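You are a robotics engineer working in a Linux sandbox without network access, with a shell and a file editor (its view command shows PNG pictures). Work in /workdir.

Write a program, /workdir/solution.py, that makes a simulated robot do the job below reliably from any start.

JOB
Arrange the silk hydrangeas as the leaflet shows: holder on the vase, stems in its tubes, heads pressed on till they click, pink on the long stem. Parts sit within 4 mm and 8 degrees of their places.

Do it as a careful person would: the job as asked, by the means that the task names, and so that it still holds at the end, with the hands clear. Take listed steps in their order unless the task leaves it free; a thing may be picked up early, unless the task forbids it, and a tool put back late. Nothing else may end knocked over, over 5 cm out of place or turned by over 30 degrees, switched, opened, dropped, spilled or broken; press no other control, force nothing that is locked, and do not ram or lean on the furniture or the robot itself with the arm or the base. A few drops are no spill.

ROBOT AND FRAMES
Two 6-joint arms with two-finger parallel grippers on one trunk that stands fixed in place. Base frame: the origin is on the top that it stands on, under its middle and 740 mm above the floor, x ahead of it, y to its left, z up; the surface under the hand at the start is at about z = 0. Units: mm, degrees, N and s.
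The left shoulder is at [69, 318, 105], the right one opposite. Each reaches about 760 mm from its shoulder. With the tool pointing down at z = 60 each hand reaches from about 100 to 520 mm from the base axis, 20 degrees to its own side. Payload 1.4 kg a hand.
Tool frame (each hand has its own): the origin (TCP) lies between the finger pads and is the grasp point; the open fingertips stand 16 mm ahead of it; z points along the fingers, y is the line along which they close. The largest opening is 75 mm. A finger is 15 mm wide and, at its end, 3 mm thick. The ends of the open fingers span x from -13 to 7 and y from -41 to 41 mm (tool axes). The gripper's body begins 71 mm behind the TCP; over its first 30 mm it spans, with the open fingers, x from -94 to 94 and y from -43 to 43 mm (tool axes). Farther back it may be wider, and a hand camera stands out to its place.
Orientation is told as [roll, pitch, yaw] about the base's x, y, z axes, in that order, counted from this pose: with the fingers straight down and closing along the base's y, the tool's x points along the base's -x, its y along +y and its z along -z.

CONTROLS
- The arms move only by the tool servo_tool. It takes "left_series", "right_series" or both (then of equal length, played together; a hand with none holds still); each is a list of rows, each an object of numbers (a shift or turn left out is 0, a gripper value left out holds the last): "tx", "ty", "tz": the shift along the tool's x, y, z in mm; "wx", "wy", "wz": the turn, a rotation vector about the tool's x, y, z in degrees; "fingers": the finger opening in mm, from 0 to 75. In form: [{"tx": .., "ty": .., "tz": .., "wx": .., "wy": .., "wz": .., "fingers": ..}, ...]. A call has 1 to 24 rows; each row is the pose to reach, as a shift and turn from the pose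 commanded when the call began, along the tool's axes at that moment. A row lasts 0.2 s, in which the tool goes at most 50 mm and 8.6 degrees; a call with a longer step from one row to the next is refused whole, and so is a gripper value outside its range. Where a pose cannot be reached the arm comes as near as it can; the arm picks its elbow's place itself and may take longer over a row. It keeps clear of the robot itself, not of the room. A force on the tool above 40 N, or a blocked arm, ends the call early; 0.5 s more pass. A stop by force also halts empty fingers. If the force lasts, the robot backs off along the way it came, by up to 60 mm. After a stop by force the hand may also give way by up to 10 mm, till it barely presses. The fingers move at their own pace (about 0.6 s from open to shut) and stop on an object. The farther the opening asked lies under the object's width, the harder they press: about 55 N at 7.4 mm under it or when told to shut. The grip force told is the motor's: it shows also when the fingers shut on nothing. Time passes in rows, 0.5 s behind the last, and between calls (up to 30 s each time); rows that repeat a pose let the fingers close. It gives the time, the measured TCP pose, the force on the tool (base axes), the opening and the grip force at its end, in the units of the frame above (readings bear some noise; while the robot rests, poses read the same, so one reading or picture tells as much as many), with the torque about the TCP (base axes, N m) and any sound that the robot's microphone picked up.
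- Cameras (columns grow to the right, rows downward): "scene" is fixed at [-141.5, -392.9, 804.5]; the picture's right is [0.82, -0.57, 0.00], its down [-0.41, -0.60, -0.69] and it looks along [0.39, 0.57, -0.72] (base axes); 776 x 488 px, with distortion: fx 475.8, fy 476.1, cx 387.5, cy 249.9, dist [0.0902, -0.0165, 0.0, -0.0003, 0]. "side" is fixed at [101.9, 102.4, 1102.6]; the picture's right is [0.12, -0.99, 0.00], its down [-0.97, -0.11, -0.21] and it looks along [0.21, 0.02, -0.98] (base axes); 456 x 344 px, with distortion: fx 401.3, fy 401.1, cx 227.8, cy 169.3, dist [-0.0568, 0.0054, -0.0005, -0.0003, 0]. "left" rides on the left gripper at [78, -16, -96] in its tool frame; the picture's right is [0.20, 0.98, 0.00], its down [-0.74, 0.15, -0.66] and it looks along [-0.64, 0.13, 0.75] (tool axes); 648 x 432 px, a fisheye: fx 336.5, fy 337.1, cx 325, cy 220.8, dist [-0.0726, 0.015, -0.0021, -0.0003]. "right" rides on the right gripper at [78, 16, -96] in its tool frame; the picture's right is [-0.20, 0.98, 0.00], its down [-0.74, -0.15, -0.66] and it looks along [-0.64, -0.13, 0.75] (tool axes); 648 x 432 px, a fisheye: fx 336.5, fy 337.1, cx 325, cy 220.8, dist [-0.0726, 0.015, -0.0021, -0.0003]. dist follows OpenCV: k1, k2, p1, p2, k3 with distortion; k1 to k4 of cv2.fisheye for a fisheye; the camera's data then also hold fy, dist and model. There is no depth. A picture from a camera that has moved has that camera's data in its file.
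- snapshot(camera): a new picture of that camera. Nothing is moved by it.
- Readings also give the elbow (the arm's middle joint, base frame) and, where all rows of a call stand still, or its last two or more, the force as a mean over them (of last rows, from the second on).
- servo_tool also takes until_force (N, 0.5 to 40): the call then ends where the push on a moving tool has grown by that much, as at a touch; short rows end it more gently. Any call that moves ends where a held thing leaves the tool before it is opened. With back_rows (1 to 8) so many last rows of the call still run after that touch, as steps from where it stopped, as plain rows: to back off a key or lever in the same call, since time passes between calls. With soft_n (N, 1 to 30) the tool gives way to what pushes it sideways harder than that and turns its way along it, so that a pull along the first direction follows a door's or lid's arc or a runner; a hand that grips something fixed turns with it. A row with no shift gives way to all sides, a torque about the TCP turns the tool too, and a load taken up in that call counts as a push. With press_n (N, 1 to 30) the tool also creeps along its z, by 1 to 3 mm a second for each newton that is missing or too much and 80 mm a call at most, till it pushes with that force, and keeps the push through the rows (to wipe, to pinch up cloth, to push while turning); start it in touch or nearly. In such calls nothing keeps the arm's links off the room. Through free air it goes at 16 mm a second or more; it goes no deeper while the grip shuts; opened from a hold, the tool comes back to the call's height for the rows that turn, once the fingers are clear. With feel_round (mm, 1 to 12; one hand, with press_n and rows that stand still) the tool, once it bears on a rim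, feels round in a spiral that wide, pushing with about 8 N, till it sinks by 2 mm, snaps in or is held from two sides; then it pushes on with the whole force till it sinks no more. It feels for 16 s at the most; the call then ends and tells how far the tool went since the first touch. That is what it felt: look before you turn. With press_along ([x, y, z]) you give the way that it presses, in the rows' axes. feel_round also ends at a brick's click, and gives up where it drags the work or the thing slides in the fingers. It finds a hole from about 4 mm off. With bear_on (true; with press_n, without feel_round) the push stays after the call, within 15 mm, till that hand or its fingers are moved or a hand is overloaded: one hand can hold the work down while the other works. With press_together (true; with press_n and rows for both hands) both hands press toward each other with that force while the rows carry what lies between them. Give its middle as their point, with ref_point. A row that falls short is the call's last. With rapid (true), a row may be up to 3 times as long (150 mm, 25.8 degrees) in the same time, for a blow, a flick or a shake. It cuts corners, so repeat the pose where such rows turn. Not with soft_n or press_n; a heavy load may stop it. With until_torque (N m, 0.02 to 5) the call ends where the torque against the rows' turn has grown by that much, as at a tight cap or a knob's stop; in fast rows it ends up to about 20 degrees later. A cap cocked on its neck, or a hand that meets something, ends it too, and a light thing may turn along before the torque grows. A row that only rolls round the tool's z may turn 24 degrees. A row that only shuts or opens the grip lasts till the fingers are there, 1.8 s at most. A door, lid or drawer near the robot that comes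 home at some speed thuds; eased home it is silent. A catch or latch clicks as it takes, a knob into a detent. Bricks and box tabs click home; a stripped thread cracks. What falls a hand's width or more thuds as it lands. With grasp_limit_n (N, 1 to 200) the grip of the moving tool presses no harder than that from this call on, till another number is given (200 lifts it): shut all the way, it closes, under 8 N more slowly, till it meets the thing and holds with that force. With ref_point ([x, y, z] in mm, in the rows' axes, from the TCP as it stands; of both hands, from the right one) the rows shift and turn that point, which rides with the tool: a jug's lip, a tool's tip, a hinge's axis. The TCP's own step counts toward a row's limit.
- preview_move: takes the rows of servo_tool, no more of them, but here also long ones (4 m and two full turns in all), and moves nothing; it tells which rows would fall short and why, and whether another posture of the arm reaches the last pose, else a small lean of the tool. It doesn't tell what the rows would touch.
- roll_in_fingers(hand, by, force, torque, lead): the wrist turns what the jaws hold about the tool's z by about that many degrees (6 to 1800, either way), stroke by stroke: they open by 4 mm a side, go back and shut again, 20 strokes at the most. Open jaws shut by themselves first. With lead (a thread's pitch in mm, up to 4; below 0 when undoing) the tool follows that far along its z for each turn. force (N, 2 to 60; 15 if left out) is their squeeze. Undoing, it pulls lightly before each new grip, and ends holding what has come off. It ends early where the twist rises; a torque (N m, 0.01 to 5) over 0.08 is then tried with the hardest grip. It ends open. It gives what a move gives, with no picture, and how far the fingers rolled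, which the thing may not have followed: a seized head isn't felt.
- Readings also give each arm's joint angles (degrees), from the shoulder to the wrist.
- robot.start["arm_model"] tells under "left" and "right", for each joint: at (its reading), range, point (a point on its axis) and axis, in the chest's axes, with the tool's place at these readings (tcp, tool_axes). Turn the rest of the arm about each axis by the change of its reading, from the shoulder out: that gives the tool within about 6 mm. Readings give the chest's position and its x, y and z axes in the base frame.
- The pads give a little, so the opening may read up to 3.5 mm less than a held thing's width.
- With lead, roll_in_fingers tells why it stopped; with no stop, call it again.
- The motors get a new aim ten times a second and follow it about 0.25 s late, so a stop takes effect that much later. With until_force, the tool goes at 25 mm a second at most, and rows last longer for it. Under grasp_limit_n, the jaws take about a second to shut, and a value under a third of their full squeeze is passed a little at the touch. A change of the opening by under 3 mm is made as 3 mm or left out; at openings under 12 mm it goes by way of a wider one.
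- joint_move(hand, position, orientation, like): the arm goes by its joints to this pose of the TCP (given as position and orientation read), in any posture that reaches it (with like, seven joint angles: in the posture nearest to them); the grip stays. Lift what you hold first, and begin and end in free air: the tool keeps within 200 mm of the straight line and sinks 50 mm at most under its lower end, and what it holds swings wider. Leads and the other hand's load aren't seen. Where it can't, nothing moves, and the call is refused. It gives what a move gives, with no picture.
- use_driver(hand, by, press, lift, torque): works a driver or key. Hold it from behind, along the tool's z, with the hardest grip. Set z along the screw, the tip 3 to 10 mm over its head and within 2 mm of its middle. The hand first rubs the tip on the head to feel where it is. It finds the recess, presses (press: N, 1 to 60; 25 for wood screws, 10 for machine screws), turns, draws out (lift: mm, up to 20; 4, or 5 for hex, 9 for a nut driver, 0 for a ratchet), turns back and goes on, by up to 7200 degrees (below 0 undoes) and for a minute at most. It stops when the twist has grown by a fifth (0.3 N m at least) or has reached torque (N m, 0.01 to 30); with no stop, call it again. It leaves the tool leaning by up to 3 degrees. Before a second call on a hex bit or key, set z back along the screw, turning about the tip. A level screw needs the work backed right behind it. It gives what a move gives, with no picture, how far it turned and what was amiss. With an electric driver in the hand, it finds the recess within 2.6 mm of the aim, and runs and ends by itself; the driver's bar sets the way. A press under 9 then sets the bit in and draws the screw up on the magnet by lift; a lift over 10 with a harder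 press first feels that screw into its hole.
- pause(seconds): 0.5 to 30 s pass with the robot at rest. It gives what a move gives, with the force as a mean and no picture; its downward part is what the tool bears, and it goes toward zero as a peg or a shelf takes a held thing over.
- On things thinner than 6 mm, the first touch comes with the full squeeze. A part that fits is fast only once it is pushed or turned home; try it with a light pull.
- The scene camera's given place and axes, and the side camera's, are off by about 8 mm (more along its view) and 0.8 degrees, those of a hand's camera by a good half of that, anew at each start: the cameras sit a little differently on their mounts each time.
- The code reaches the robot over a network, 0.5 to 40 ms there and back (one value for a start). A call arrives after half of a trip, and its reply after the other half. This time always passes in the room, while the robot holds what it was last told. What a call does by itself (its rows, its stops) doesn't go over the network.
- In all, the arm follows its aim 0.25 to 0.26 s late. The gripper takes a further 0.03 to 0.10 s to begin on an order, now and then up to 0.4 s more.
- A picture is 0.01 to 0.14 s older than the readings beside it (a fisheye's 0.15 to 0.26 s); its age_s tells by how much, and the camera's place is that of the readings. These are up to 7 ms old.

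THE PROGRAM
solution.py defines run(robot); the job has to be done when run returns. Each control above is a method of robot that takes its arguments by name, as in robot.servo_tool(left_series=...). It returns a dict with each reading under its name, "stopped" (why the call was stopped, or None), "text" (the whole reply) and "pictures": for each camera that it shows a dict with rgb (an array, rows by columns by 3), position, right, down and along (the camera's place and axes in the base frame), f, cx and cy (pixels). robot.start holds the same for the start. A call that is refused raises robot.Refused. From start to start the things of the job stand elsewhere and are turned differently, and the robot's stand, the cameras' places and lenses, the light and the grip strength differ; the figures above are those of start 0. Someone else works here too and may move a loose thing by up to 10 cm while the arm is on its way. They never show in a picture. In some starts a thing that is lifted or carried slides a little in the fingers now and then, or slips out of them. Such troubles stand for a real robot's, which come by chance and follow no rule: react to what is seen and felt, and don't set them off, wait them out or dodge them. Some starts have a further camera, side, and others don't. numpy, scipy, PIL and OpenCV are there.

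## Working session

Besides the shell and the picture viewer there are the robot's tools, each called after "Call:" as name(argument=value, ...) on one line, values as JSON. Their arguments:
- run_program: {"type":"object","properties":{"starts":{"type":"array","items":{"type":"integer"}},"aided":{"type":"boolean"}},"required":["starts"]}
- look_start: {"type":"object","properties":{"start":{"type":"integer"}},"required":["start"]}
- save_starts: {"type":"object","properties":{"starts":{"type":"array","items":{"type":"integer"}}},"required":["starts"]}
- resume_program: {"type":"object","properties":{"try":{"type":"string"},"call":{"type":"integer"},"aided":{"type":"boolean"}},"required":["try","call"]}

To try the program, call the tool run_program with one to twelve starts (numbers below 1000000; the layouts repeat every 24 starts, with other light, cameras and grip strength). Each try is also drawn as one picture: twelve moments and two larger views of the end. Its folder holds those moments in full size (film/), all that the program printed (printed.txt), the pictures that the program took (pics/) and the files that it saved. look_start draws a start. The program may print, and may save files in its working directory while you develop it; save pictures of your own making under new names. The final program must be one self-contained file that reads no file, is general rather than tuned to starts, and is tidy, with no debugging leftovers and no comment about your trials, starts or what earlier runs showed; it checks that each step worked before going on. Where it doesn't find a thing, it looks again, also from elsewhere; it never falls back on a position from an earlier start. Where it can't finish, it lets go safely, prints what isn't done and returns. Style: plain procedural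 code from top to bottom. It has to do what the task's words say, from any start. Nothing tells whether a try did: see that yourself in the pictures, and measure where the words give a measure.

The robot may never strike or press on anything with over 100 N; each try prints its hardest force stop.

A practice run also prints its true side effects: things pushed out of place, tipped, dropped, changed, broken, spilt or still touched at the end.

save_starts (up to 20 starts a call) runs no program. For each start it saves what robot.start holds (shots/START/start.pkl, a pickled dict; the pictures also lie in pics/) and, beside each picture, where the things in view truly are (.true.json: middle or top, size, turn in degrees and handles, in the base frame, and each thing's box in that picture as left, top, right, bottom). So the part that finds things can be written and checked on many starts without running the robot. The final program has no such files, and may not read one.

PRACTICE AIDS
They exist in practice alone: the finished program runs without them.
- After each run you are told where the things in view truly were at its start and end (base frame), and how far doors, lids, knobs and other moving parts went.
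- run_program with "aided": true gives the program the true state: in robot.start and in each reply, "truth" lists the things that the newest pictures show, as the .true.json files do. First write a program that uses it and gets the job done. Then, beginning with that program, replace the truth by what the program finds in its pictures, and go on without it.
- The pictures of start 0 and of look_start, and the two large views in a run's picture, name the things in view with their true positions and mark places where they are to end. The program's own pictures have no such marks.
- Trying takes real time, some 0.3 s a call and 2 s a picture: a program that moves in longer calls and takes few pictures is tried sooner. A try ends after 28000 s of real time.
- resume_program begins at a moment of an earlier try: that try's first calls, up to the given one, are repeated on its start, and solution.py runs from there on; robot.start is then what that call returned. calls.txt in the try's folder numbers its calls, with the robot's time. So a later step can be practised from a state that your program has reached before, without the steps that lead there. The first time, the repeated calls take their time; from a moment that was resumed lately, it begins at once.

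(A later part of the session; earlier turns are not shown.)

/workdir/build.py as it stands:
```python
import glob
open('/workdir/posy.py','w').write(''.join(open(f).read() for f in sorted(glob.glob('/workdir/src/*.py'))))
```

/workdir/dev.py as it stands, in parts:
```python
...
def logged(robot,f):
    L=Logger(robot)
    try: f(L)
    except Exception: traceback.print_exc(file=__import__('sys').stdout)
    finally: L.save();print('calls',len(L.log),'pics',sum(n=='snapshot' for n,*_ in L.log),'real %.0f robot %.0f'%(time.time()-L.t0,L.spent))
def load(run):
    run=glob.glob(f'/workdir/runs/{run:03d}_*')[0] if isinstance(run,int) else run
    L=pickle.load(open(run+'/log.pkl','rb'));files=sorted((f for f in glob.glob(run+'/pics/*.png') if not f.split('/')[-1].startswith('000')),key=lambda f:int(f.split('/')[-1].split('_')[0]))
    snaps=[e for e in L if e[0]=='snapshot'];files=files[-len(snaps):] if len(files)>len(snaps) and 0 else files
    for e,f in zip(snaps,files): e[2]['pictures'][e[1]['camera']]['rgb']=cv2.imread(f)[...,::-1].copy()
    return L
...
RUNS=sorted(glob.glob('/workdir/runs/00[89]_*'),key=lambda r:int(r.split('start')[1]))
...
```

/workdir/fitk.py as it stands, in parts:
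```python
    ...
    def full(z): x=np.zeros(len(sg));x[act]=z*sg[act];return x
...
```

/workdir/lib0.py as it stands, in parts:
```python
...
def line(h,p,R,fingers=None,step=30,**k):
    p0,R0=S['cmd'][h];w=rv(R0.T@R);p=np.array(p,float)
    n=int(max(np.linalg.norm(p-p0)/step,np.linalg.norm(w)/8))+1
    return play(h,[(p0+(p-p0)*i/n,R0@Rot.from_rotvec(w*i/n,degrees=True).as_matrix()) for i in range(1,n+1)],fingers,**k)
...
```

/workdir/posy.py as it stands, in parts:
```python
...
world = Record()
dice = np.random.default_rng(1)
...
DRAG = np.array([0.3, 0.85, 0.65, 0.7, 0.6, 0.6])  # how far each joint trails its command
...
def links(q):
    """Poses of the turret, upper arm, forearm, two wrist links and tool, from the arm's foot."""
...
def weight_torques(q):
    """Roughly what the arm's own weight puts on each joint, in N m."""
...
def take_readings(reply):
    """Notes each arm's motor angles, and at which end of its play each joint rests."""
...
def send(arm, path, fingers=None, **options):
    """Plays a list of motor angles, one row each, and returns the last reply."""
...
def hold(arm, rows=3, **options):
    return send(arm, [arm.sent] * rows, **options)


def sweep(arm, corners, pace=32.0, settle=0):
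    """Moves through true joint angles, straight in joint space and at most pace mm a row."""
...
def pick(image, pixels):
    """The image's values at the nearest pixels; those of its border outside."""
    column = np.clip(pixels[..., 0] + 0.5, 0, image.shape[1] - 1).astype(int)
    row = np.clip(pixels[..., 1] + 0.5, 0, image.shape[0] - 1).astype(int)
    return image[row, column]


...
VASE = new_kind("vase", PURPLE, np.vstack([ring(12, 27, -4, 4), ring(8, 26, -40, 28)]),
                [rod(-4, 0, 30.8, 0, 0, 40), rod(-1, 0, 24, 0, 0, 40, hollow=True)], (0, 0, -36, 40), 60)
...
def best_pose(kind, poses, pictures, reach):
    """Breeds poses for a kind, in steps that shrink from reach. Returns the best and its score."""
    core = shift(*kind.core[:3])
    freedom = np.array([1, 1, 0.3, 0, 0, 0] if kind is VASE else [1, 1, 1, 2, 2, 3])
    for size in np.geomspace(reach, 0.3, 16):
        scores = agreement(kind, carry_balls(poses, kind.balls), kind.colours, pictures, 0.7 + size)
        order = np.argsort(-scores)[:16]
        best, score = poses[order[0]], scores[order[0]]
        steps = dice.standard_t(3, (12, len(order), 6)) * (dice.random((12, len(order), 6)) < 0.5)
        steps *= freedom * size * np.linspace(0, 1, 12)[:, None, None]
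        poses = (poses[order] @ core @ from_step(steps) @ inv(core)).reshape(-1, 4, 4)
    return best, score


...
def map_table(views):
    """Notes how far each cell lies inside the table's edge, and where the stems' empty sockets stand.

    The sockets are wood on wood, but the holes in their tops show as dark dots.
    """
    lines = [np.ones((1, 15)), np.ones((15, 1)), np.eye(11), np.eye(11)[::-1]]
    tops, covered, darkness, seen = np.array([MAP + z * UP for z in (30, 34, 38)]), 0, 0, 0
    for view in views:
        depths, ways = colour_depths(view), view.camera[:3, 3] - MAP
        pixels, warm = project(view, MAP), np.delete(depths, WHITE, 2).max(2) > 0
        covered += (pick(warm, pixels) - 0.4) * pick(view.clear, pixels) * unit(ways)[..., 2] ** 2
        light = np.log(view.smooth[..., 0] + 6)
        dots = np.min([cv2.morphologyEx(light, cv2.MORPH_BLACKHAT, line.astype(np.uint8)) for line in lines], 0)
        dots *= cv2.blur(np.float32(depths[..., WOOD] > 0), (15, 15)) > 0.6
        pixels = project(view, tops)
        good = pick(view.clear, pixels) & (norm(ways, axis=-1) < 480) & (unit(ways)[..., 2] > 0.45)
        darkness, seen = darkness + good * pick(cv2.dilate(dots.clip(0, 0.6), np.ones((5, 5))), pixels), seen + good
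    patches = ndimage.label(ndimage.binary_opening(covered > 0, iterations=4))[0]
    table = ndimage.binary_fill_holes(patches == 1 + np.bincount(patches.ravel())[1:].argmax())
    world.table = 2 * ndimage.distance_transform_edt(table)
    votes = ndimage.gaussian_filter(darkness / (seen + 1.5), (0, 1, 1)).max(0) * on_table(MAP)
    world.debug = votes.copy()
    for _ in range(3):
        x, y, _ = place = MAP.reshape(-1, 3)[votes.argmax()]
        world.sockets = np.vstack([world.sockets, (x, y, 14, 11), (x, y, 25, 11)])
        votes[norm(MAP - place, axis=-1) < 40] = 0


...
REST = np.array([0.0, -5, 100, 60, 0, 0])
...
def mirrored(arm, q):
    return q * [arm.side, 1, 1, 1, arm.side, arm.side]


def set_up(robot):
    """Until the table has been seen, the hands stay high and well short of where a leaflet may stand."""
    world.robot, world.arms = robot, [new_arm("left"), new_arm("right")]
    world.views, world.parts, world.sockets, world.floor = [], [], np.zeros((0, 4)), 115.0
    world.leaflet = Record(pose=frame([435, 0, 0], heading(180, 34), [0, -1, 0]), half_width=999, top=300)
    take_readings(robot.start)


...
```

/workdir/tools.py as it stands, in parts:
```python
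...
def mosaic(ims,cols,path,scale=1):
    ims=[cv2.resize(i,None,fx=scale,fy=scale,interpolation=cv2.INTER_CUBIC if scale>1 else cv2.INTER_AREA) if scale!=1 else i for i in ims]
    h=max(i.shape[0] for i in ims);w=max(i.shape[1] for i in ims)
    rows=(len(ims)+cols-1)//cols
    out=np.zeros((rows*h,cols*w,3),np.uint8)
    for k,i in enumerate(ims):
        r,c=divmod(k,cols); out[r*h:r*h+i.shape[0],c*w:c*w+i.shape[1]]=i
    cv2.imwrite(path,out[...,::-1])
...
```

View /workdir/tmp/a.png

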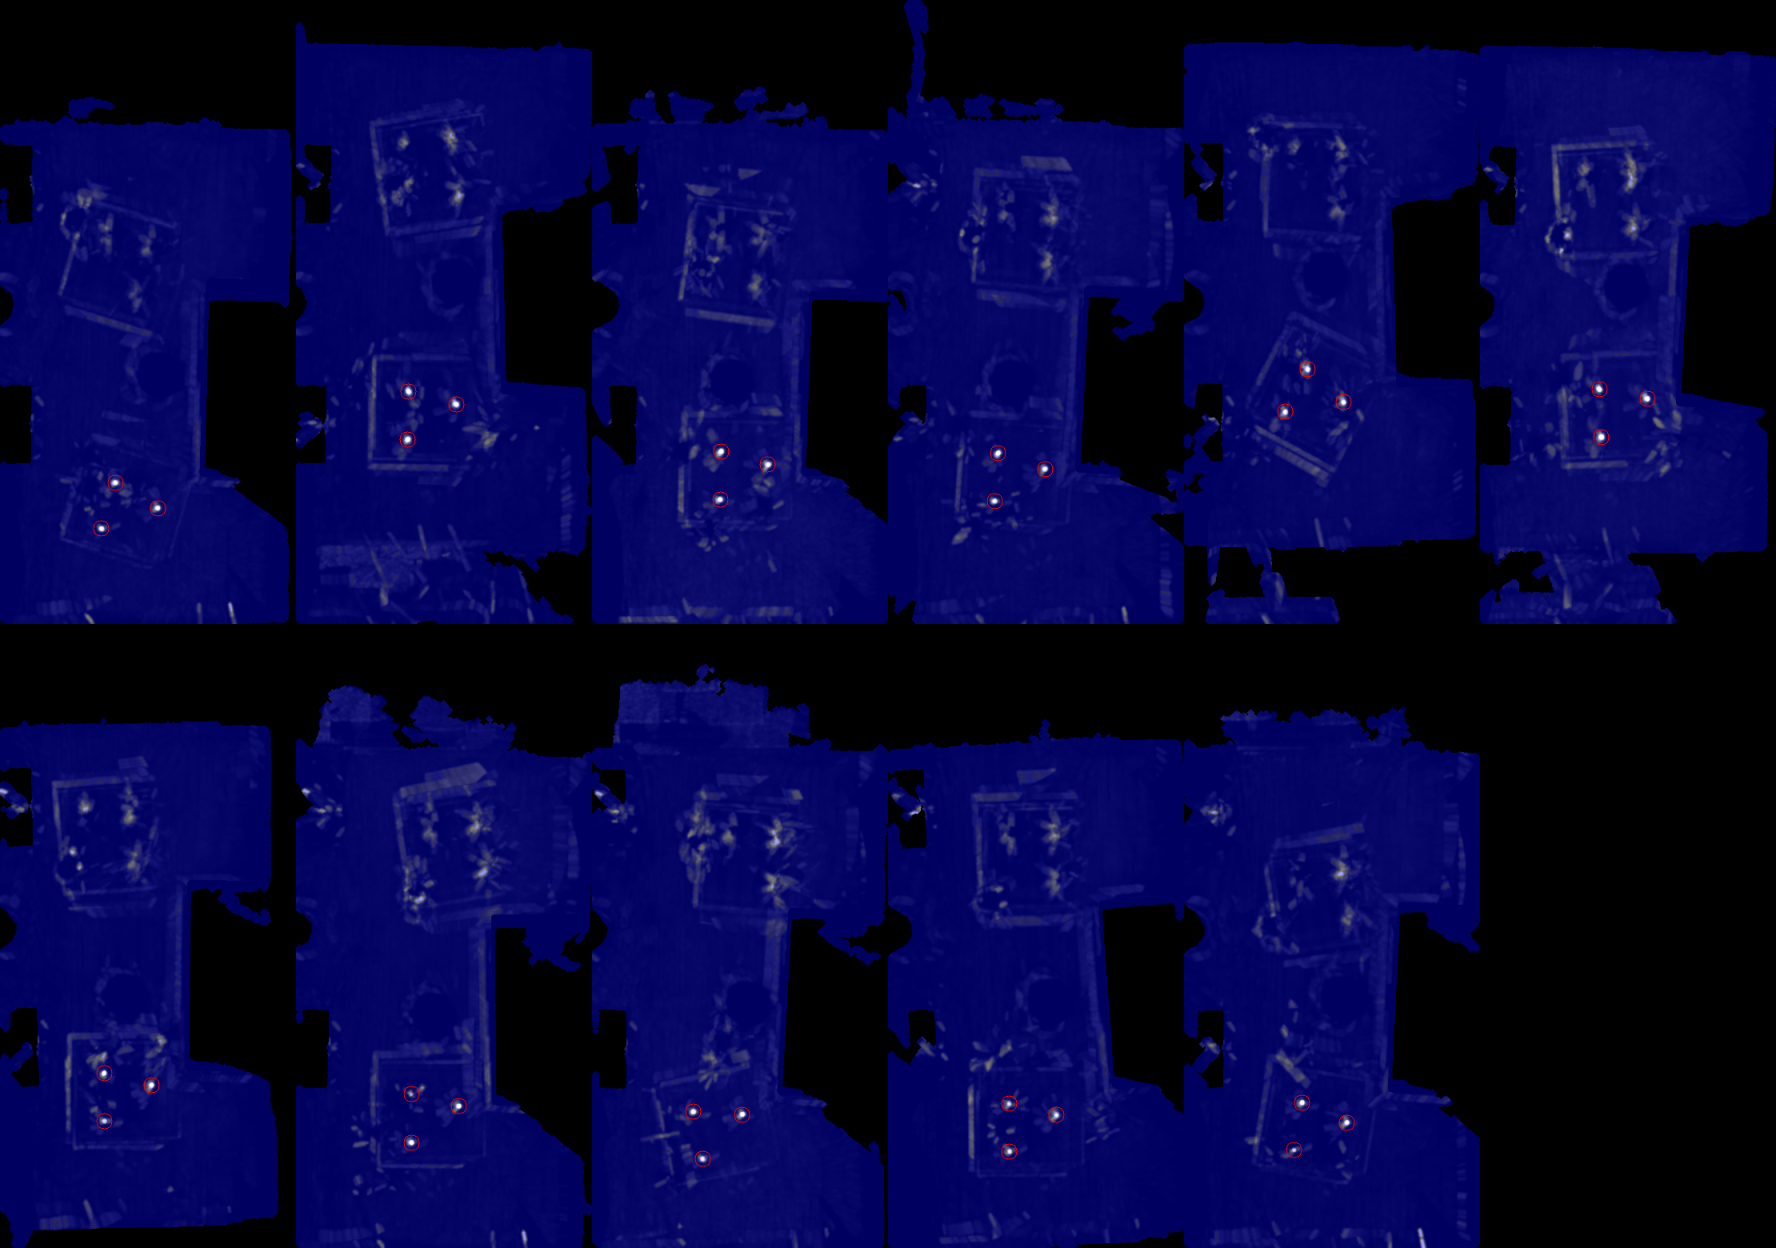

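```bash
cd /workdir && python - <<'E'
s=open('src/46_find.py').read()
s=s.replace("[1, 1, 0.3, 0, 0, 0] if kind is VASE","[1, 1, 0.05, 0, 0, 0] if kind is VASE")
s=s.replace("(pick(warm, pixels) - 0.4)","(pick(warm, pixels) - 0.5)").replace("covered > 0, iterations=4","covered > 0, iterations=12")
open('src/46_find.py','w').write(s)
E
python build.py; cat > t10.py <<'E'
import dev,pickle
from posy import *
def jac(q):
    T=links(q)[-1];D=links(q+1e-4*np.eye(6))[-1]
    return np.c_[(D[:,:3,3]-T[:3,3])/1e-4,Rotation.from_matrix(D[:,:3,:3]@T[:3,:3].T).as_rotvec(degrees=True)/1e-4]
for run in dev.RUNS[:6]:
    L=pickle.load(open(run+'/log.pkl','rb'));R=type('R',(),{})();R.start=L[0][2];set_up(R);X=[];Y=[]
    for n,k,r,sent in L[1:]:
        if n!='servo_tool':continue
        take_readings(r)
        for a,s in zip(world.arms,sent):
            if a.name+'_series' not in k or s is None: continue
            J=jac(a.q);tau=np.degrees(J[:,:3]@a.force)/1000+J[:,3:]@np.array(r[a.name+'_ft_torque']);X.append(s-a.q);Y.append(tau)
    X=np.array(X);Y=np.array(Y);k=[np.polyfit(X[:,j],Y[:,j],1) for j in range(6)]
    print(run[-8:],'Nm/rad',np.degrees([a[0] for a in k]),'corr',np.array([np.corrcoef(X[:,j],Y[:,j])[0,1] for j in range(6)]),'|lag|',np.median(abs(X),0),'tau',np.median(abs(Y),0))
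print(r['text'])
E
python t10.py
```

```text
8_start0 Nm/rad [ 0.31 -1.01  2.22 -0.62 -0.04  0.1 ] corr [ 0.34 -0.46  0.7  -0.3  -0.08  0.35] |lag| [14.85 11.67 15.38  4.12 14.44 14.51] tau [0.34 0.58 1.56 0.91 0.18 0.1 ]
8_start1 Nm/rad [ 0.03 -0.84  2.31 -0.69  0.07  0.1 ] corr [ 0.03 -0.36  0.7  -0.32  0.14  0.38] |lag| [14.73 11.59 17.65  4.17 14.38 14.19] tau [0.3  0.7  1.49 0.9  0.12 0.12]
9_start2 Nm/rad [ 0.23 -1.05  2.3  -0.7   0.04  0.1 ] corr [ 0.2  -0.39  0.7  -0.34  0.07  0.35] |lag| [0.52 4.31 1.32 0.78 4.27 2.45] tau [0.3  0.65 1.14 0.61 0.15 0.1 ]
9_start3 Nm/rad [ 0.14 -1.04  2.32 -0.7   0.04  0.1 ] corr [ 0.13 -0.39  0.68 -0.32  0.08  0.35] |lag| [0.39 4.16 1.32 0.86 4.41 2.46] tau [0.29 0.58 1.17 0.71 0.12 0.09]
8_start4 Nm/rad [ 0.28 -0.86  2.24 -0.74  0.01  0.09] corr [ 0.25 -0.42  0.76 -0.39  0.02  0.37] |lag| [14.73 11.7  18.52  4.29 14.27 14.27] tau [0.39 0.53 1.36 0.79 0.15 0.1 ]
9_start5 Nm/rad [ 0.18 -1.15  2.29 -0.68  0.01  0.09] corr [ 0.16 -0.42  0.67 -0.31  0.02  0.34] |lag| [0.42 3.88 1.06 0.84 4.4  2.6 ] tau [0.28 0.53 1.18 0.74 0.14 0.09]
taken
```

```bash
cd /workdir && sed -i 's/for n,k,r,sent in L\[1:\]:/for (n,k,r,_),(_,_,_,sent) in zip(L[1:],L[2:]):/' t10.py && python t10.py
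```

```text
8_start0 Nm/rad [-29.35  30.4  -98.73  39.89  -4.52  -7.19] corr [-0.45  0.62 -0.9   0.5  -0.2  -0.41] |lag| [0.34 0.7  0.84 0.78 0.58 0.61] tau [0.34 0.58 1.56 0.91 0.18 0.1 ]
8_start1 Nm/rad [ -19.52   29.79 -104.18   44.53   -4.87   -8.24] corr [-0.26  0.59 -0.93  0.52 -0.29 -0.5 ] |lag| [0.29 0.83 0.78 0.74 0.63 0.63] tau [0.3  0.7  1.49 0.9  0.12 0.12]
9_start2 Nm/rad [-34.81   8.41 -81.03  15.09  -2.84  -7.77] corr [-0.49  0.15 -0.81  0.19 -0.16 -0.51] |lag| [0.26 0.68 0.63 0.63 0.55 0.62] tau [0.3  0.65 1.14 0.61 0.15 0.1 ]
9_start3 Nm/rad [-25.01  10.67 -95.2   15.92  -1.52  -7.83] corr [-0.36  0.21 -0.89  0.2  -0.09 -0.42] |lag| [0.22 0.77 0.75 0.71 0.58 0.48] tau [0.29 0.58 1.17 0.71 0.12 0.09]
8_start4 Nm/rad [-36.81  26.9  -89.32  24.26  -4.64  -6.68] corr [-0.42  0.56 -0.9   0.34 -0.26 -0.44] |lag| [0.27 0.77 0.83 0.73 0.73 0.58] tau [0.39 0.53 1.36 0.79 0.15 0.1 ]
9_start5 Nm/rad [-18.7   12.78 -87.04  23.4   -1.43  -7.01] corr [-0.31  0.25 -0.8   0.31 -0.08 -0.41] |lag| [0.31 0.74 0.65 0.71 0.62 0.54] tau [0.28 0.53 1.18 0.74 0.14 0.09]
t: 214.5
left_position: [418.8, 99.8, 173.7]
left_orientation: [1.7, -40.6, -49.0]
left_force: [-1.2, -1.6, 2.1]
left_mean force: [-1.0, -1.02, 2.14]
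left_ft_torque: [0.0, -0.07, 0.09]
left_gripper_width: 0.0
left_grasp_force: 43.3
left_joint angles: [25.6, 4.6, 0.0, 95.1, 41.5, 76.7, -18.0]
left_elbow: [96.9, 281.8, 368.0]
right_position: [369.3, -296.3, 172.4]
right_orientation: [0.5, -26.3, -0.4]
right_force: [-1.6, 0.9, -1.2]
right_mean force: [-2.11, 0.31, -1.46]
right_ft_torque: [0.08, -0.1, -0.04]
right_gripper_width: 0.0
right_grasp_force: 40.0
right_joint angles: [0.5, -5.8, 0.0, 100.5, 59.0, 89.9, 0.8]
right_elbow: [53.1, -300.2, 368.0]
left joints allow a turn about the tool's z of: [100.0, -140.0]
chest position: [-0.1, -0.0, 105.1]
chest axes: [[1.0, 0.0, 0.0], [0.0, 1.0, 0.0], [0.0, 0.0, 1.0]]
```

```bash
cd /workdir && cat > t10.py <<'E'
import dev,pickle
from posy import *
def jac(q):
    T=links(q)[-1];D=links(q+1e-4*np.eye(6))[-1]
    return np.c_[(D[:,:3,3]-T[:3,3])/1e-4,Rotation.from_matrix(D[:,:3,:3]@T[:3,:3].T).as_rotvec(degrees=True)/1e-4]
for run in dev.RUNS[:4]:
    L=pickle.load(open(run+'/log.pkl','rb'));R=type('R',(),{})();R.start=L[0][2];set_up(R);X=[];Y=[];Z=[];W=[];G=[];M=[]
    for (n,k,r,_),(_,_,_,sent) in zip(L[1:],L[2:]):
        if n!='servo_tool':continue
        take_readings(r)
        for a,s in zip(world.arms,sent):
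            if a.name+'_series' not in k or s is None or a.name+'_mean force' not in r or a.side<0: continue
            J=jac(a.q);f=np.array(r[a.name+'_mean force']);Y.append(np.degrees(J[:,:3]@f)/1000);Z.append(J[:,3:]@np.array(r[a.name+'_ft_torque']));X.append(np.radians(s-a.q));G.append(weight_torques(a.q))
            W.append(np.r_[f,r[a.name+'_ft_torque']]);M.append(np.c_[np.degrees(J[:,:3])/1000,J[:,3:]])
    X,Y,Z,G,W,M=map(np.array,(X,Y,Z,G,W,M))
    for j in range(6):
        A=np.c_[X[:,j],G[:,j],np.ones(len(X))];b=Y[:,j]+Z[:,j];c=np.linalg.lstsq(A,b,rcond=None)[0];print(j,c,'%.2f/%.2f'%((A@c-b).std(),b.std()),end=' | ')
    print()
print(np.c_[np.degrees(X),Y+Z,W][:14])
E
python t10.py
```

```text
0 [-20.57   0.     0.08] 0.34/0.36 | 1 [21.59  0.11 -0.25] 0.48/0.66 | 2 [-94.65  -0.09   0.69] 0.65/1.51 | 3 [35.23 -0.    0.28] 0.89/1.04 | 4 [-13.65  -0.92  -0.02] 0.20/0.22 | 5 [-5.26  0.71 -0.  ] 0.18/0.19 | 
0 [-20.46   0.     0.06] 0.31/0.34 | 1 [22.44  0.1  -0.25] 0.53/0.71 | 2 [-113.22    0.51   -2.79] 0.64/1.64 | 3 [43.77  0.52 -0.1 ] 0.97/1.14 | 4 [-10.05  -0.53  -0.01] 0.19/0.20 | 5 [-6.35  1.57 -0.01] 0.18/0.20 | 
0 [-38.87   0.     0.04] 0.29/0.34 | 1 [-14.16   0.15  -0.61] 0.61/0.68 | 2 [-80.08  -0.61   3.64] 0.79/1.25 | 3 [-21.59  -0.72   0.74] 0.80/0.83 | 4 [0.13 0.05 0.  ] 0.18/0.18 | 5 [-7.06  0.8  -0.  ] 0.13/0.15 | 
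0 [-20.61   0.     0.02] 0.27/0.28 | 1 [-8.55  0.14 -0.57] 0.61/0.67 | 2 [-88.02  -0.2    1.11] 0.64/1.27 | 3 [-3.32 -0.34  0.5 ] 0.86/0.86 | 4 [ 0.87  0.18 -0.  ] 0.14/0.14 | 5 [-7.76  0.41 -0.02] 0.13/0.14 | 
[[ 0.12 -0.76  0.45 -0.5  -0.3   0.42 -0.06 -0.53 -1.73 -1.11  0.06 -0.03  4.3  -0.3   3.15 -0.02  0.1   0.01]
 [ 0.19 -0.74  0.41 -0.44 -0.33  0.09 -0.21 -0.53 -1.68 -1.09  0.14 -0.08  4.14 -0.79  3.   -0.03  0.07  0.03]
 [ 0.28  1.27 -1.32  0.57 -0.6  -0.3   0.41  1.23  2.49  1.94  0.03  0.35 -6.26 -2.97 -4.02 -0.07 -0.05 -0.05]
 [ 0.39 -1.22  1.09  0.27  1.26 -0.48  0.78 -0.08 -1.37 -0.89 -0.01 -0.14  1.82  4.57  1.41  0.1   0.09 -0.03]
 [-0.   -0.35  0.65  0.37 -0.53  0.4   0.17 -0.15 -0.68 -0.45 -0.07  0.    0.57  1.49  1.47  0.   -0.07  0.06]
 [ 0.4   0.5  -0.86 -0.12 -0.33  0.51  0.12  0.65  1.85  1.21  0.26 -0.3  -1.06 -4.05 -4.11 -0.04 -0.08  0.06]
 [-0.19  0.94 -0.78 -0.12  0.63  0.64  0.35  1.09  2.34  1.81 -0.02 -0.39 -3.86 -5.27 -4.55  0.04  0.04  0.08]
 [-0.11  1.3  -1.   -1.3   0.73 -0.23 -0.09  1.59  3.04  2.57 -0.02 -0.41 -7.28 -5.34 -5.22  0.02  0.08  0.02]
 [ 0.41 -1.2   0.69 -0.68  1.01  0.5   0.29 -0.22 -1.65 -0.99 -0.23  0.1   3.67  3.85  1.58 -0.07  0.1   0.11]
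 [-0.19 -0.83  0.67  0.43  0.74  0.55  0.28  0.07 -0.51 -0.38 -0.2   0.06  2.1  -0.61  0.07  0.01 -0.04  0.07]
 [-0.7  -0.12 -1.06  0.89 -1.01 -0.8   0.3   0.6   1.03  0.36 -0.17  0.01  1.04  1.43 -3.34 -0.05 -0.04 -0.08]
 [-0.02  0.19  0.66 -0.71 -0.99  0.69  0.09 -0.28 -0.6  -0.02 -0.3   0.03  0.76 -0.1   2.3  -0.01  0.09  0.05]
 [ 0.19  0.59  0.48 -0.85  0.38 -0.27 -0.22 -0.83 -1.06 -0.36 -0.13  0.19 -0.53 -0.41  2.82  0.13 -0.02  0.03]
 [ 0.2   0.84 -0.68  0.58  0.75 -0.5  -0.57  0.98  2.01  1.63 -0.05  0.28 -5.2   3.52 -4.49  0.01 -0.12 -0.01]]
```

```bash
cd /workdir && cat > solution.py <<'E'
import sys;sys.path.insert(0,'/workdir')
import dev,pickle
from posy import *
def main(robot):
    set_up(robot);out=[]
    for arm in world.arms:
        sweep(arm,[np.r_[arm.q[0],REST[1:]]])
    for arm in world.arms:
        sweep(arm,[mirrored(arm,np.array([15,5,95,35,15,20.]))],settle=3)
        way=np.ones(6);home=arm.sent.copy()
        for k in range(90):
            flip=dice.random(6)<.2;flip|=(arm.sent-home)*way>4
            way=np.where(flip,-way,way)
            d=way*(dice.choice([0,.05,.1,.15,.2,.3,.45,.7],6)+flip*DRAG*dice.uniform(1,2.2,6))
            n=1 if k%2 else 3
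            s0,q0=arm.sent,arm.q
            send(arm,[s0+d*(i+1)/n for i in range(n)]+[s0+d]*(k%3));q1=arm.q
            if k%5==0: hold(arm,4)
            out.append((arm.side,n,k%3,s0,q0,arm.sent,q1,arm.q))
    pickle.dump(out,open('steps.pkl','wb'))
def run(robot): dev.logged(robot,main)
E
```

```text
(no output)
```

Call:
run_program(starts=[0,2,5])

```text
start 0: the program ran to its end; ended at 262 s after 220 calls; force stops 0; side effects: none; picture: runs/010_start0/film.png
truly, at the start (base frame, mm): posy vase middle [410.0, 173.0, 40.0], turned -176.0 degrees; stem holder middle [199.0, -215.0, 31.0], turned -128.0 degrees; long flower stem middle [356.0, 425.0, 38.0], turned -86.0 degrees; short flower stem middle [238.0, 459.0, 25.0], turned -97.0 degrees; short flower stem middle [234.0, 376.0, 20.0], turned -145.0 degrees; hydrangea head middle [281.0, -180.0, 56.0], turned -74.0 degrees; hydrangea head middle [361.0, -27.0, 56.0], turned -74.0 degrees; hydrangea head middle [396.0, -147.0, 56.0], turned -74.0 degrees; parts board middle [335.0, 507.0, 17.0], turned -74.0 degrees; parts board middle [320.0, -101.0, 15.0], turned -74.0 degrees
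truly, at the end (base frame, mm): posy vase middle [410.0, 173.0, 40.0], turned -176.0 degrees; stem holder middle [199.0, -215.0, 31.0], turned -128.0 degrees; long flower stem middle [356.0, 425.0, 38.0], turned -86.0 degrees; short flower stem middle [238.0, 459.0, 25.0], turned -97.0 degrees; short flower stem middle [234.0, 376.0, 20.0], turned -145.0 degrees; hydrangea head middle [281.0, -180.0, 56.0], turned -74.0 degrees; hydrangea head middle [361.0, -27.0, 56.0], turned -74.0 degrees; hydrangea head middle [396.0, -147.0, 56.0], turned -74.0 degrees; parts board middle [335.0, 507.0, 17.0], turned -74.0 degrees; leaflet middle [628.0, 200.0, 133.0], turned -89.0 degrees; parts board middle [320.0, -101.0, 15.0], turned -74.0 degrees
calls 221 pics 0 real 296 robot 295

start 2: the program ran to its end; ended at 261 s after 220 calls; force stops 0; side effects: none; picture: runs/010_start2/film.png
truly, at the start (base frame, mm): posy vase middle [331.0, 190.0, 40.0], turned -24.0 degrees; stem holder middle [254.0, -95.0, 35.0], turned -123.0 degrees; long flower stem middle [404.0, 512.0, 38.0], turned 132.0 degrees; short flower stem middle [272.0, 557.0, 21.0], turned -97.0 degrees; short flower stem middle [205.0, 359.0, 20.0], turned 151.0 degrees; hydrangea head middle [304.0, -191.0, 56.0], turned -83.0 degrees; hydrangea head middle [407.0, -52.0, 56.0], turned -83.0 degrees; hydrangea head middle [423.0, -176.0, 56.0], turned -83.0 degrees; parts board middle [354.0, 416.0, 17.0], turned -89.0 degrees; parts board middle [355.0, -119.0, 15.0], turned -83.0 degrees; leaflet middle [623.0, 199.0, 133.0], turned -88.0 degrees
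truly, at the end (base frame, mm): posy vase middle [331.0, 190.0, 40.0], turned -24.0 degrees; stem holder middle [254.0, -95.0, 35.0], turned -123.0 degrees; long flower stem middle [404.0, 512.0, 38.0], turned 132.0 degrees; short flower stem middle [272.0, 557.0, 21.0], turned -97.0 degrees; short flower stem middle [205.0, 359.0, 20.0], turned 151.0 degrees; hydrangea head middle [304.0, -191.0, 56.0], turned -83.0 degrees; hydrangea head middle [407.0, -52.0, 56.0], turned -83.0 degrees; hydrangea head middle [423.0, -176.0, 56.0], turned -83.0 degrees; parts board middle [354.0, 416.0, 17.0], turned -89.0 degrees; leaflet middle [623.0, 199.0, 133.0], turned -88.0 degrees; parts board middle [355.0, -119.0, 15.0], turned -83.0 degrees
calls 221 pics 0 real 297 robot 297

start 5: the program ran to its end; ended at 259 s after 220 calls; force stops 0; side effects: none; picture: runs/010_start5/film.png
truly, at the start (base frame, mm): posy vase middle [372.0, -55.0, 40.0], turned -162.0 degrees; stem holder middle [205.0, -181.0, 32.0], turned -44.0 degrees; long flower stem middle [545.0, 321.0, 31.0], turned 8.0 degrees; short flower stem middle [160.0, 348.0, 19.0], turned 153.0 degrees; short flower stem middle [221.0, 183.0, 20.0], turned -142.0 degrees; hydrangea head middle [272.0, -329.0, 56.0], turned -94.0 degrees; hydrangea head middle [402.0, -214.0, 56.0], turned -94.0 degrees; hydrangea head middle [392.0, -339.0, 56.0], turned -94.0 degrees; parts board middle [364.0, 250.0, 17.0], turned -94.0 degrees; parts board middle [337.0, -269.0, 15.0], turned -94.0 degrees; leaflet middle [621.0, 2.0, 133.0], turned -88.0 degrees
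truly, at the end (base frame, mm): posy vase middle [372.0, -55.0, 40.0], turned -162.0 degrees; stem holder middle [205.0, -181.0, 32.0], turned -44.0 degrees; long flower stem middle [545.0, 321.0, 31.0], turned 8.0 degrees; short flower stem middle [160.0, 348.0, 19.0], turned 153.0 degrees; short flower stem middle [221.0, 183.0, 20.0], turned -142.0 degrees; hydrangea head middle [272.0, -329.0, 56.0], turned -94.0 degrees; hydrangea head middle [402.0, -214.0, 56.0], turned -94.0 degrees; hydrangea head middle [392.0, -339.0, 56.0], turned -94.0 degrees; parts board middle [364.0, 250.0, 17.0], turned -94.0 degrees; parts board middle [337.0, -269.0, 15.0], turned -94.0 degrees; leaflet middle [621.0, 2.0, 133.0], turned -88.0 degrees
calls 221 pics 0 real 289 robot 288
```

```bash
cd /workdir && cat > t11.py <<'E'
import pickle,glob,numpy as np,cv2,tools
np.set_printoptions(precision=2,suppress=True,linewidth=170)
ims=[]
for f in sorted(glob.glob('runs/010_*/steps.pkl')):
    O=pickle.load(open(f,'rb'));side,n,h,s0,q0,s1,q1,q2=map(np.array,zip(*O));d=s1-s0;w=np.sign(d)
    print(f,'late creep',abs(q2-q1)[::5].mean(0),abs(q2-q1).max(0))
    for j in range(6):
        im=np.full((320,320,3),255,np.uint8)
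        for g in np.arange(-1,2.1,.5): 
            p=int((g+1)*106);cv2.line(im,(p,0),(p,320),(200,200,200));p=int(320-(g+.2)*180);cv2.line(im,(0,p),(320,p),(200,200,200))
        for k in range(len(O)):
            if w[k,j]==0 or side[k]<0: continue
            x=(s1-q0)[k,j]*w[k,j];y=(q1-q0)[k,j]*w[k,j]
            cv2.circle(im,(int((x+1)*106),int(320-(y+.2)*180)),2 if n[k]==1 else 3,(255,0,0) if w[k,j]>0 else (0,0,255),-1 if n[k]==1 else 1)
        ims.append(im)
tools.mosaic(ims,6,'tmp/a.png')
E
python t11.py
```

```text
runs/010_start0/steps.pkl late creep [0.02 0.02 0.04 0.04 0.05 0.03] [0.09 0.1  0.15 0.28 0.19 0.14]
runs/010_start2/steps.pkl late creep [0.02 0.03 0.03 0.04 0.02 0.03] [0.08 0.17 0.18 0.18 0.12 0.19]
runs/010_start5/steps.pkl late creep [0.02 0.02 0.04 0.04 0.03 0.03] [0.08 0.31 0.18 0.19 0.23 0.2 ]
```

View /workdir/tmp/a.png

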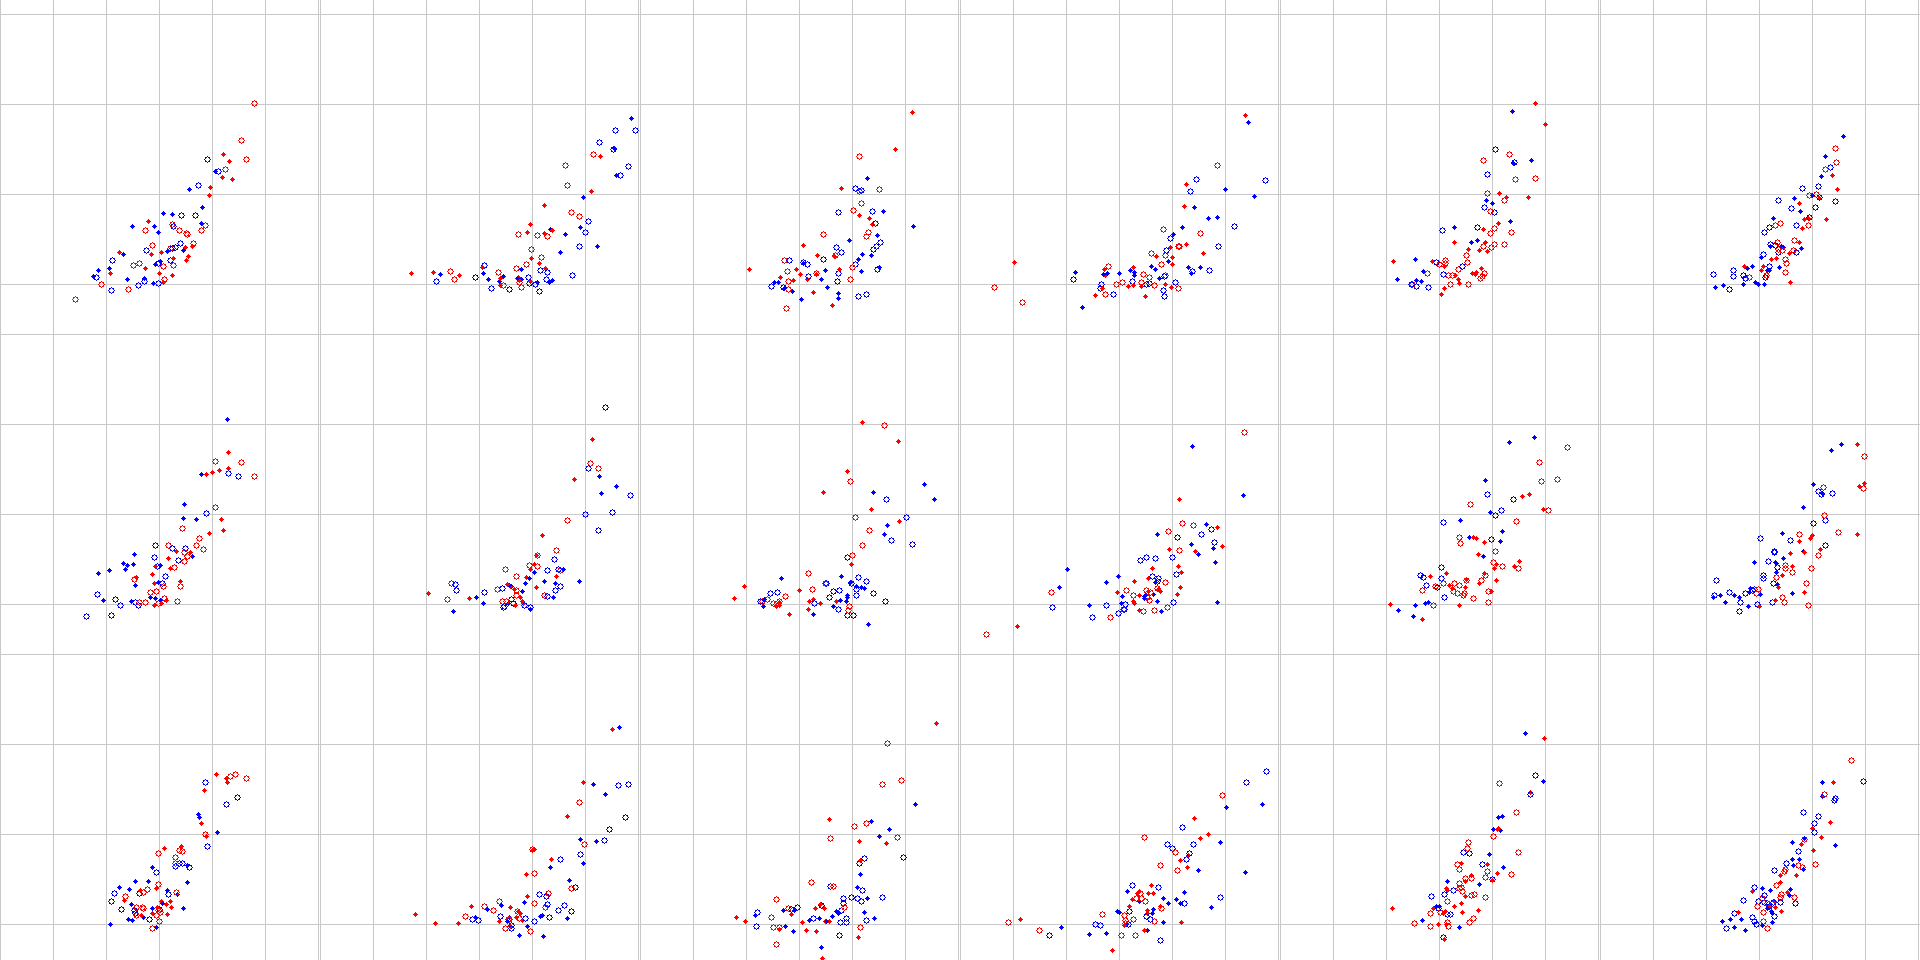

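```bash
cd /workdir && cat > t11.py <<'E'
import pickle,glob,numpy as np
np.set_printoptions(precision=3,suppress=True,linewidth=170)
DRAG=np.array([0.3,0.85,0.65,0.7,0.6,0.6])
D=[]
for f in sorted(glob.glob('runs/010_*/steps.pkl')):
    O=pickle.load(open(f,'rb'))
    for sd in (1,-1): D.append(list(map(np.array,zip(*[o for o in O if o[0]==sd]))))
for gain in (0,.15,.3,.5,1):
  out=[]
  for j in range(6):
    E=[]
    for side,n,h,s0,q0,s1,q1,q2 in D:
        lag={1:DRAG[j],-1:DRAG[j]}
        for k in range(len(n)):
            w=np.sign(s1[k,j]-s0[k,j])
            if w==0: continue
            x=(s1-q0)[k,j]*w;y=(q1-q0)[k,j]*w;p=max(0,x-lag[w])
            if p>.1 and k>10: E.append(y-p)
            if p>.05 or y>.1: lag[w]+=gain*(x-y-lag[w])
    out.append((np.mean(E),np.std(E)))
  print(gain,np.array(out).T.ravel())
for j in range(6):
    A=[];b=[]
    for side,n,h,s0,q0,s1,q1,q2 in D:
        w=np.sign(s1-s0)[:,j];x=(s1-q0)[:,j]*w;y=(q1-q0)[:,j]*w;m=(x>DRAG[j]+.15)&(w!=0);prev=(s0-q0)[:,j]*w
        F=np.c_[x,prev.clip(0),(prev<0),n==1,h];F=F[m]-F[m].mean(0);A.append(F);b.append(y[m]-y[m].mean())
        print('%.2f/%.2f'%((x-y)[m&(w>0)].mean(),(x-y)[m&(w<0)].mean()),end=' ')
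    A=np.vstack(A);b=np.hstack(b);c=np.linalg.lstsq(A,b,rcond=None)[0];print(j,c,'%.3f'%(A@c-b).std())
side,n,h,s0,q0,s1,q1,q2=D[0]
print(np.c_[s1[:,0],q1[:,0],(s1-q1)[:,0],s1[:,2],q1[:,2],(s1-q1)[:,2]][10:50].round(2))
E
python t11.py
```

```text
0 [-0.074 -0.163 -0.196 -0.158 -0.034  0.023  0.13   0.208  0.247  0.2    0.179  0.134]
0.15 [-0.044 -0.062 -0.084 -0.074 -0.036 -0.014  0.122  0.174  0.242  0.213  0.164  0.13 ]
0.3 [-0.039 -0.046 -0.072 -0.063 -0.045 -0.016  0.126  0.178  0.246  0.219  0.166  0.135]
0.5 [-0.036 -0.041 -0.061 -0.056 -0.05  -0.02   0.131  0.181  0.254  0.225  0.175  0.139]
1 [-0.034 -0.044 -0.082 -0.058 -0.051 -0.016  0.143  0.208  0.25   0.245  0.187  0.162]
0.50/0.38 0.38/0.33 0.46/0.35 0.32/0.35 0.37/0.42 0.34/0.36 0 [ 0.945 -0.227  0.018  0.005 -0.002] 0.114
0.89/1.11 0.81/1.19 0.86/1.02 0.77/1.12 0.82/1.08 0.84/1.16 1 [ 0.894 -0.392 -0.375  0.063 -0.015] 0.184
0.72/0.90 0.76/0.95 0.64/0.97 0.79/1.03 0.70/0.89 0.75/0.91 2 [ 0.787 -0.137 -0.1   -0.094 -0.011] 0.225
0.85/0.98 0.80/0.90 0.83/0.90 0.90/0.88 0.77/0.92 0.90/0.98 3 [ 0.585  0.142 -0.005 -0.022  0.018] 0.175
0.70/0.53 0.53/0.65 0.78/0.52 0.51/0.77 0.62/0.57 0.44/0.68 4 [ 0.87  -0.252 -0.161 -0.01   0.024] 0.164
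0.60/0.53 0.61/0.60 0.71/0.52 0.60/0.68 0.54/0.51 0.50/0.56 5 [ 0.87  -0.088 -0.077 -0.004  0.024] 0.125
[[14.5  14.98 -0.48 94.43 93.7   0.73]
 [14.05 14.53 -0.48 94.88 94.02  0.87]
 [13.9  14.21 -0.31 95.03 94.43  0.6 ]
 [13.85 14.19 -0.33 95.33 94.96  0.38]
 [14.56 14.48  0.07 96.03 95.47  0.56]
 [14.86 14.57  0.29 94.76 95.45 -0.69]
 [13.87 14.21 -0.34 95.73 95.5   0.23]
 [13.17 13.58 -0.41 94.96 95.39 -0.42]
 [14.21 13.92  0.3  94.96 95.25 -0.29]
 [14.66 14.12  0.55 94.81 95.29 -0.48]
 [14.81 14.42  0.4  94.71 95.18 -0.47]
 [15.51 15.    0.51 94.41 95.2  -0.79]
 [15.61 15.2   0.41 93.96 95.12 -1.16]
 [16.31 15.92  0.39 93.86 95.03 -1.17]
 [16.46 16.02  0.44 93.76 94.8  -1.04]
 [16.56 16.03  0.53 93.56 94.53 -0.97]
 [16.56 16.1   0.47 93.41 93.98 -0.57]
 [17.26 16.78  0.48 93.11 94.04 -0.93]
 [17.41 16.88  0.53 92.81 93.7  -0.89]
 [17.86 17.41  0.45 94.24 93.91  0.33]
 [17.35 17.28  0.07 93.18 93.78 -0.59]
 [17.25 17.2   0.05 93.03 93.71 -0.68]
 [17.15 17.24 -0.09 92.83 93.65 -0.82]
 [16.45 16.71 -0.26 93.68 93.73 -0.05]
 [15.75 16.03 -0.27 94.13 93.7   0.43]
 [15.55 15.92 -0.36 94.13 93.77  0.37]
 [15.4  15.78 -0.38 94.18 93.86  0.33]
 [15.2  15.6  -0.4  94.18 93.84  0.35]
 [14.75 15.22 -0.47 94.23 93.85  0.38]
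 [14.7  15.1  -0.39 94.68 94.    0.68]
 [14.7  15.08 -0.38 94.73 94.28  0.46]
 [14.55 14.91 -0.36 93.93 94.32 -0.39]
 [14.25 14.71 -0.45 93.78 94.2  -0.42]
 [14.25 14.61 -0.36 93.68 94.29 -0.61]
 [13.55 13.99 -0.44 93.23 94.36 -1.13]
 [13.25 13.81 -0.55 92.78 94.04 -1.27]
 [13.05 13.53 -0.48 92.73 93.74 -1.02]
 [13.66 13.7  -0.04 92.68 93.61 -0.93]
 [13.96 13.8   0.16 92.58 93.5  -0.92]
 [13.31 13.52 -0.21 94.17 93.56  0.61]]
```

```bash
cd /workdir && cat > t12.py <<'E'
import pickle,glob,numpy as np
from scipy.optimize import least_squares
np.set_printoptions(precision=2,suppress=True,linewidth=170)
D=[]
for f in sorted(glob.glob('runs/010_*/steps.pkl')):
    O=pickle.load(open(f,'rb'))
    for sd in (1,-1): D.append(list(map(np.array,zip(*[o for o in O if o[0]==sd]))))
X=np.vstack([d[5]-d[4] for d in D]);Y=np.vstack([d[6]-d[4] for d in D]);DS=np.vstack([d[5]-d[3] for d in D]);P=np.vstack([d[3]-d[4] for d in D]);N=np.hstack([d[1] for d in D])
R=[]
for j in range(6):
    def model(p): x=X[:,j]-p[0];return np.sign(x)*p[2]*np.logaddexp(0,(abs(x)-p[1])/.08)*.08+p[3]*DS[:,j]
    s=least_squares(lambda p:model(p)-Y[:,j],[0,.6,1,0]);r=Y[:,j]-model(s.x);R.append(r)
    A=np.c_[np.delete(DS,j,1),np.delete(Y,j,1)];c=np.linalg.lstsq(A,r,rcond=None)[0]
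    print(j,s.x,'rms %.3f'%r.std(),'after coupling %.3f'%(r-A@c).std(),c,'still %.3f'%r[abs(X[:,j]-s.x[0])<.6*s.x[1]].std(),'auto %.2f'%np.corrcoef(r[1:],r[:-1])[0,1])
print(np.corrcoef(R))
E
python t12.py
```

```text
0 [0.03 0.41 0.71 0.26] rms 0.096 after coupling 0.090 [ 0.01  0.   -0.01 -0.05  0.   -0.    0.01  0.02  0.1   0.05] still 0.053 auto 0.05
1 [-0.16  1.02  1.02  0.03] rms 0.119 after coupling 0.114 [ 0.05  0.01 -0.03 -0.03  0.01 -0.09 -0.06  0.08  0.02 -0.  ] still 0.049 auto 0.04
2 [-0.15  0.79  0.81  0.02] rms 0.164 after coupling 0.155 [-0.03  0.05  0.04  0.    0.01 -0.   -0.1  -0.07 -0.   -0.05] still 0.067 auto 0.04
3 [-0.05  0.71  0.66 -0.03] rms 0.141 after coupling 0.134 [-0.01 -0.04 -0.   -0.01  0.01 -0.01  0.09 -0.08  0.02 -0.  ] still 0.074 auto -0.04
4 [0.02 0.46 0.65 0.03] rms 0.137 after coupling 0.132 [-0.11 -0.01  0.   -0.01 -0.02  0.19  0.01 -0.01  0.01  0.06] still 0.066 auto 0.11
5 [0.01 0.47 0.78 0.01] rms 0.112 after coupling 0.109 [-0.02  0.01 -0.02 -0.   -0.02  0.06 -0.    0.02  0.03  0.02] still 0.059 auto 0.10
[[ 1.   -0.04  0.02  0.01  0.46  0.27]
 [-0.04  1.   -0.37  0.35  0.02  0.11]
 [ 0.02 -0.37  1.   -0.36 -0.   -0.04]
 [ 0.01  0.35 -0.36  1.    0.03 -0.01]
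 [ 0.46  0.02 -0.    0.03  1.    0.32]
 [ 0.27  0.11 -0.04 -0.01  0.32  1.  ]]
```

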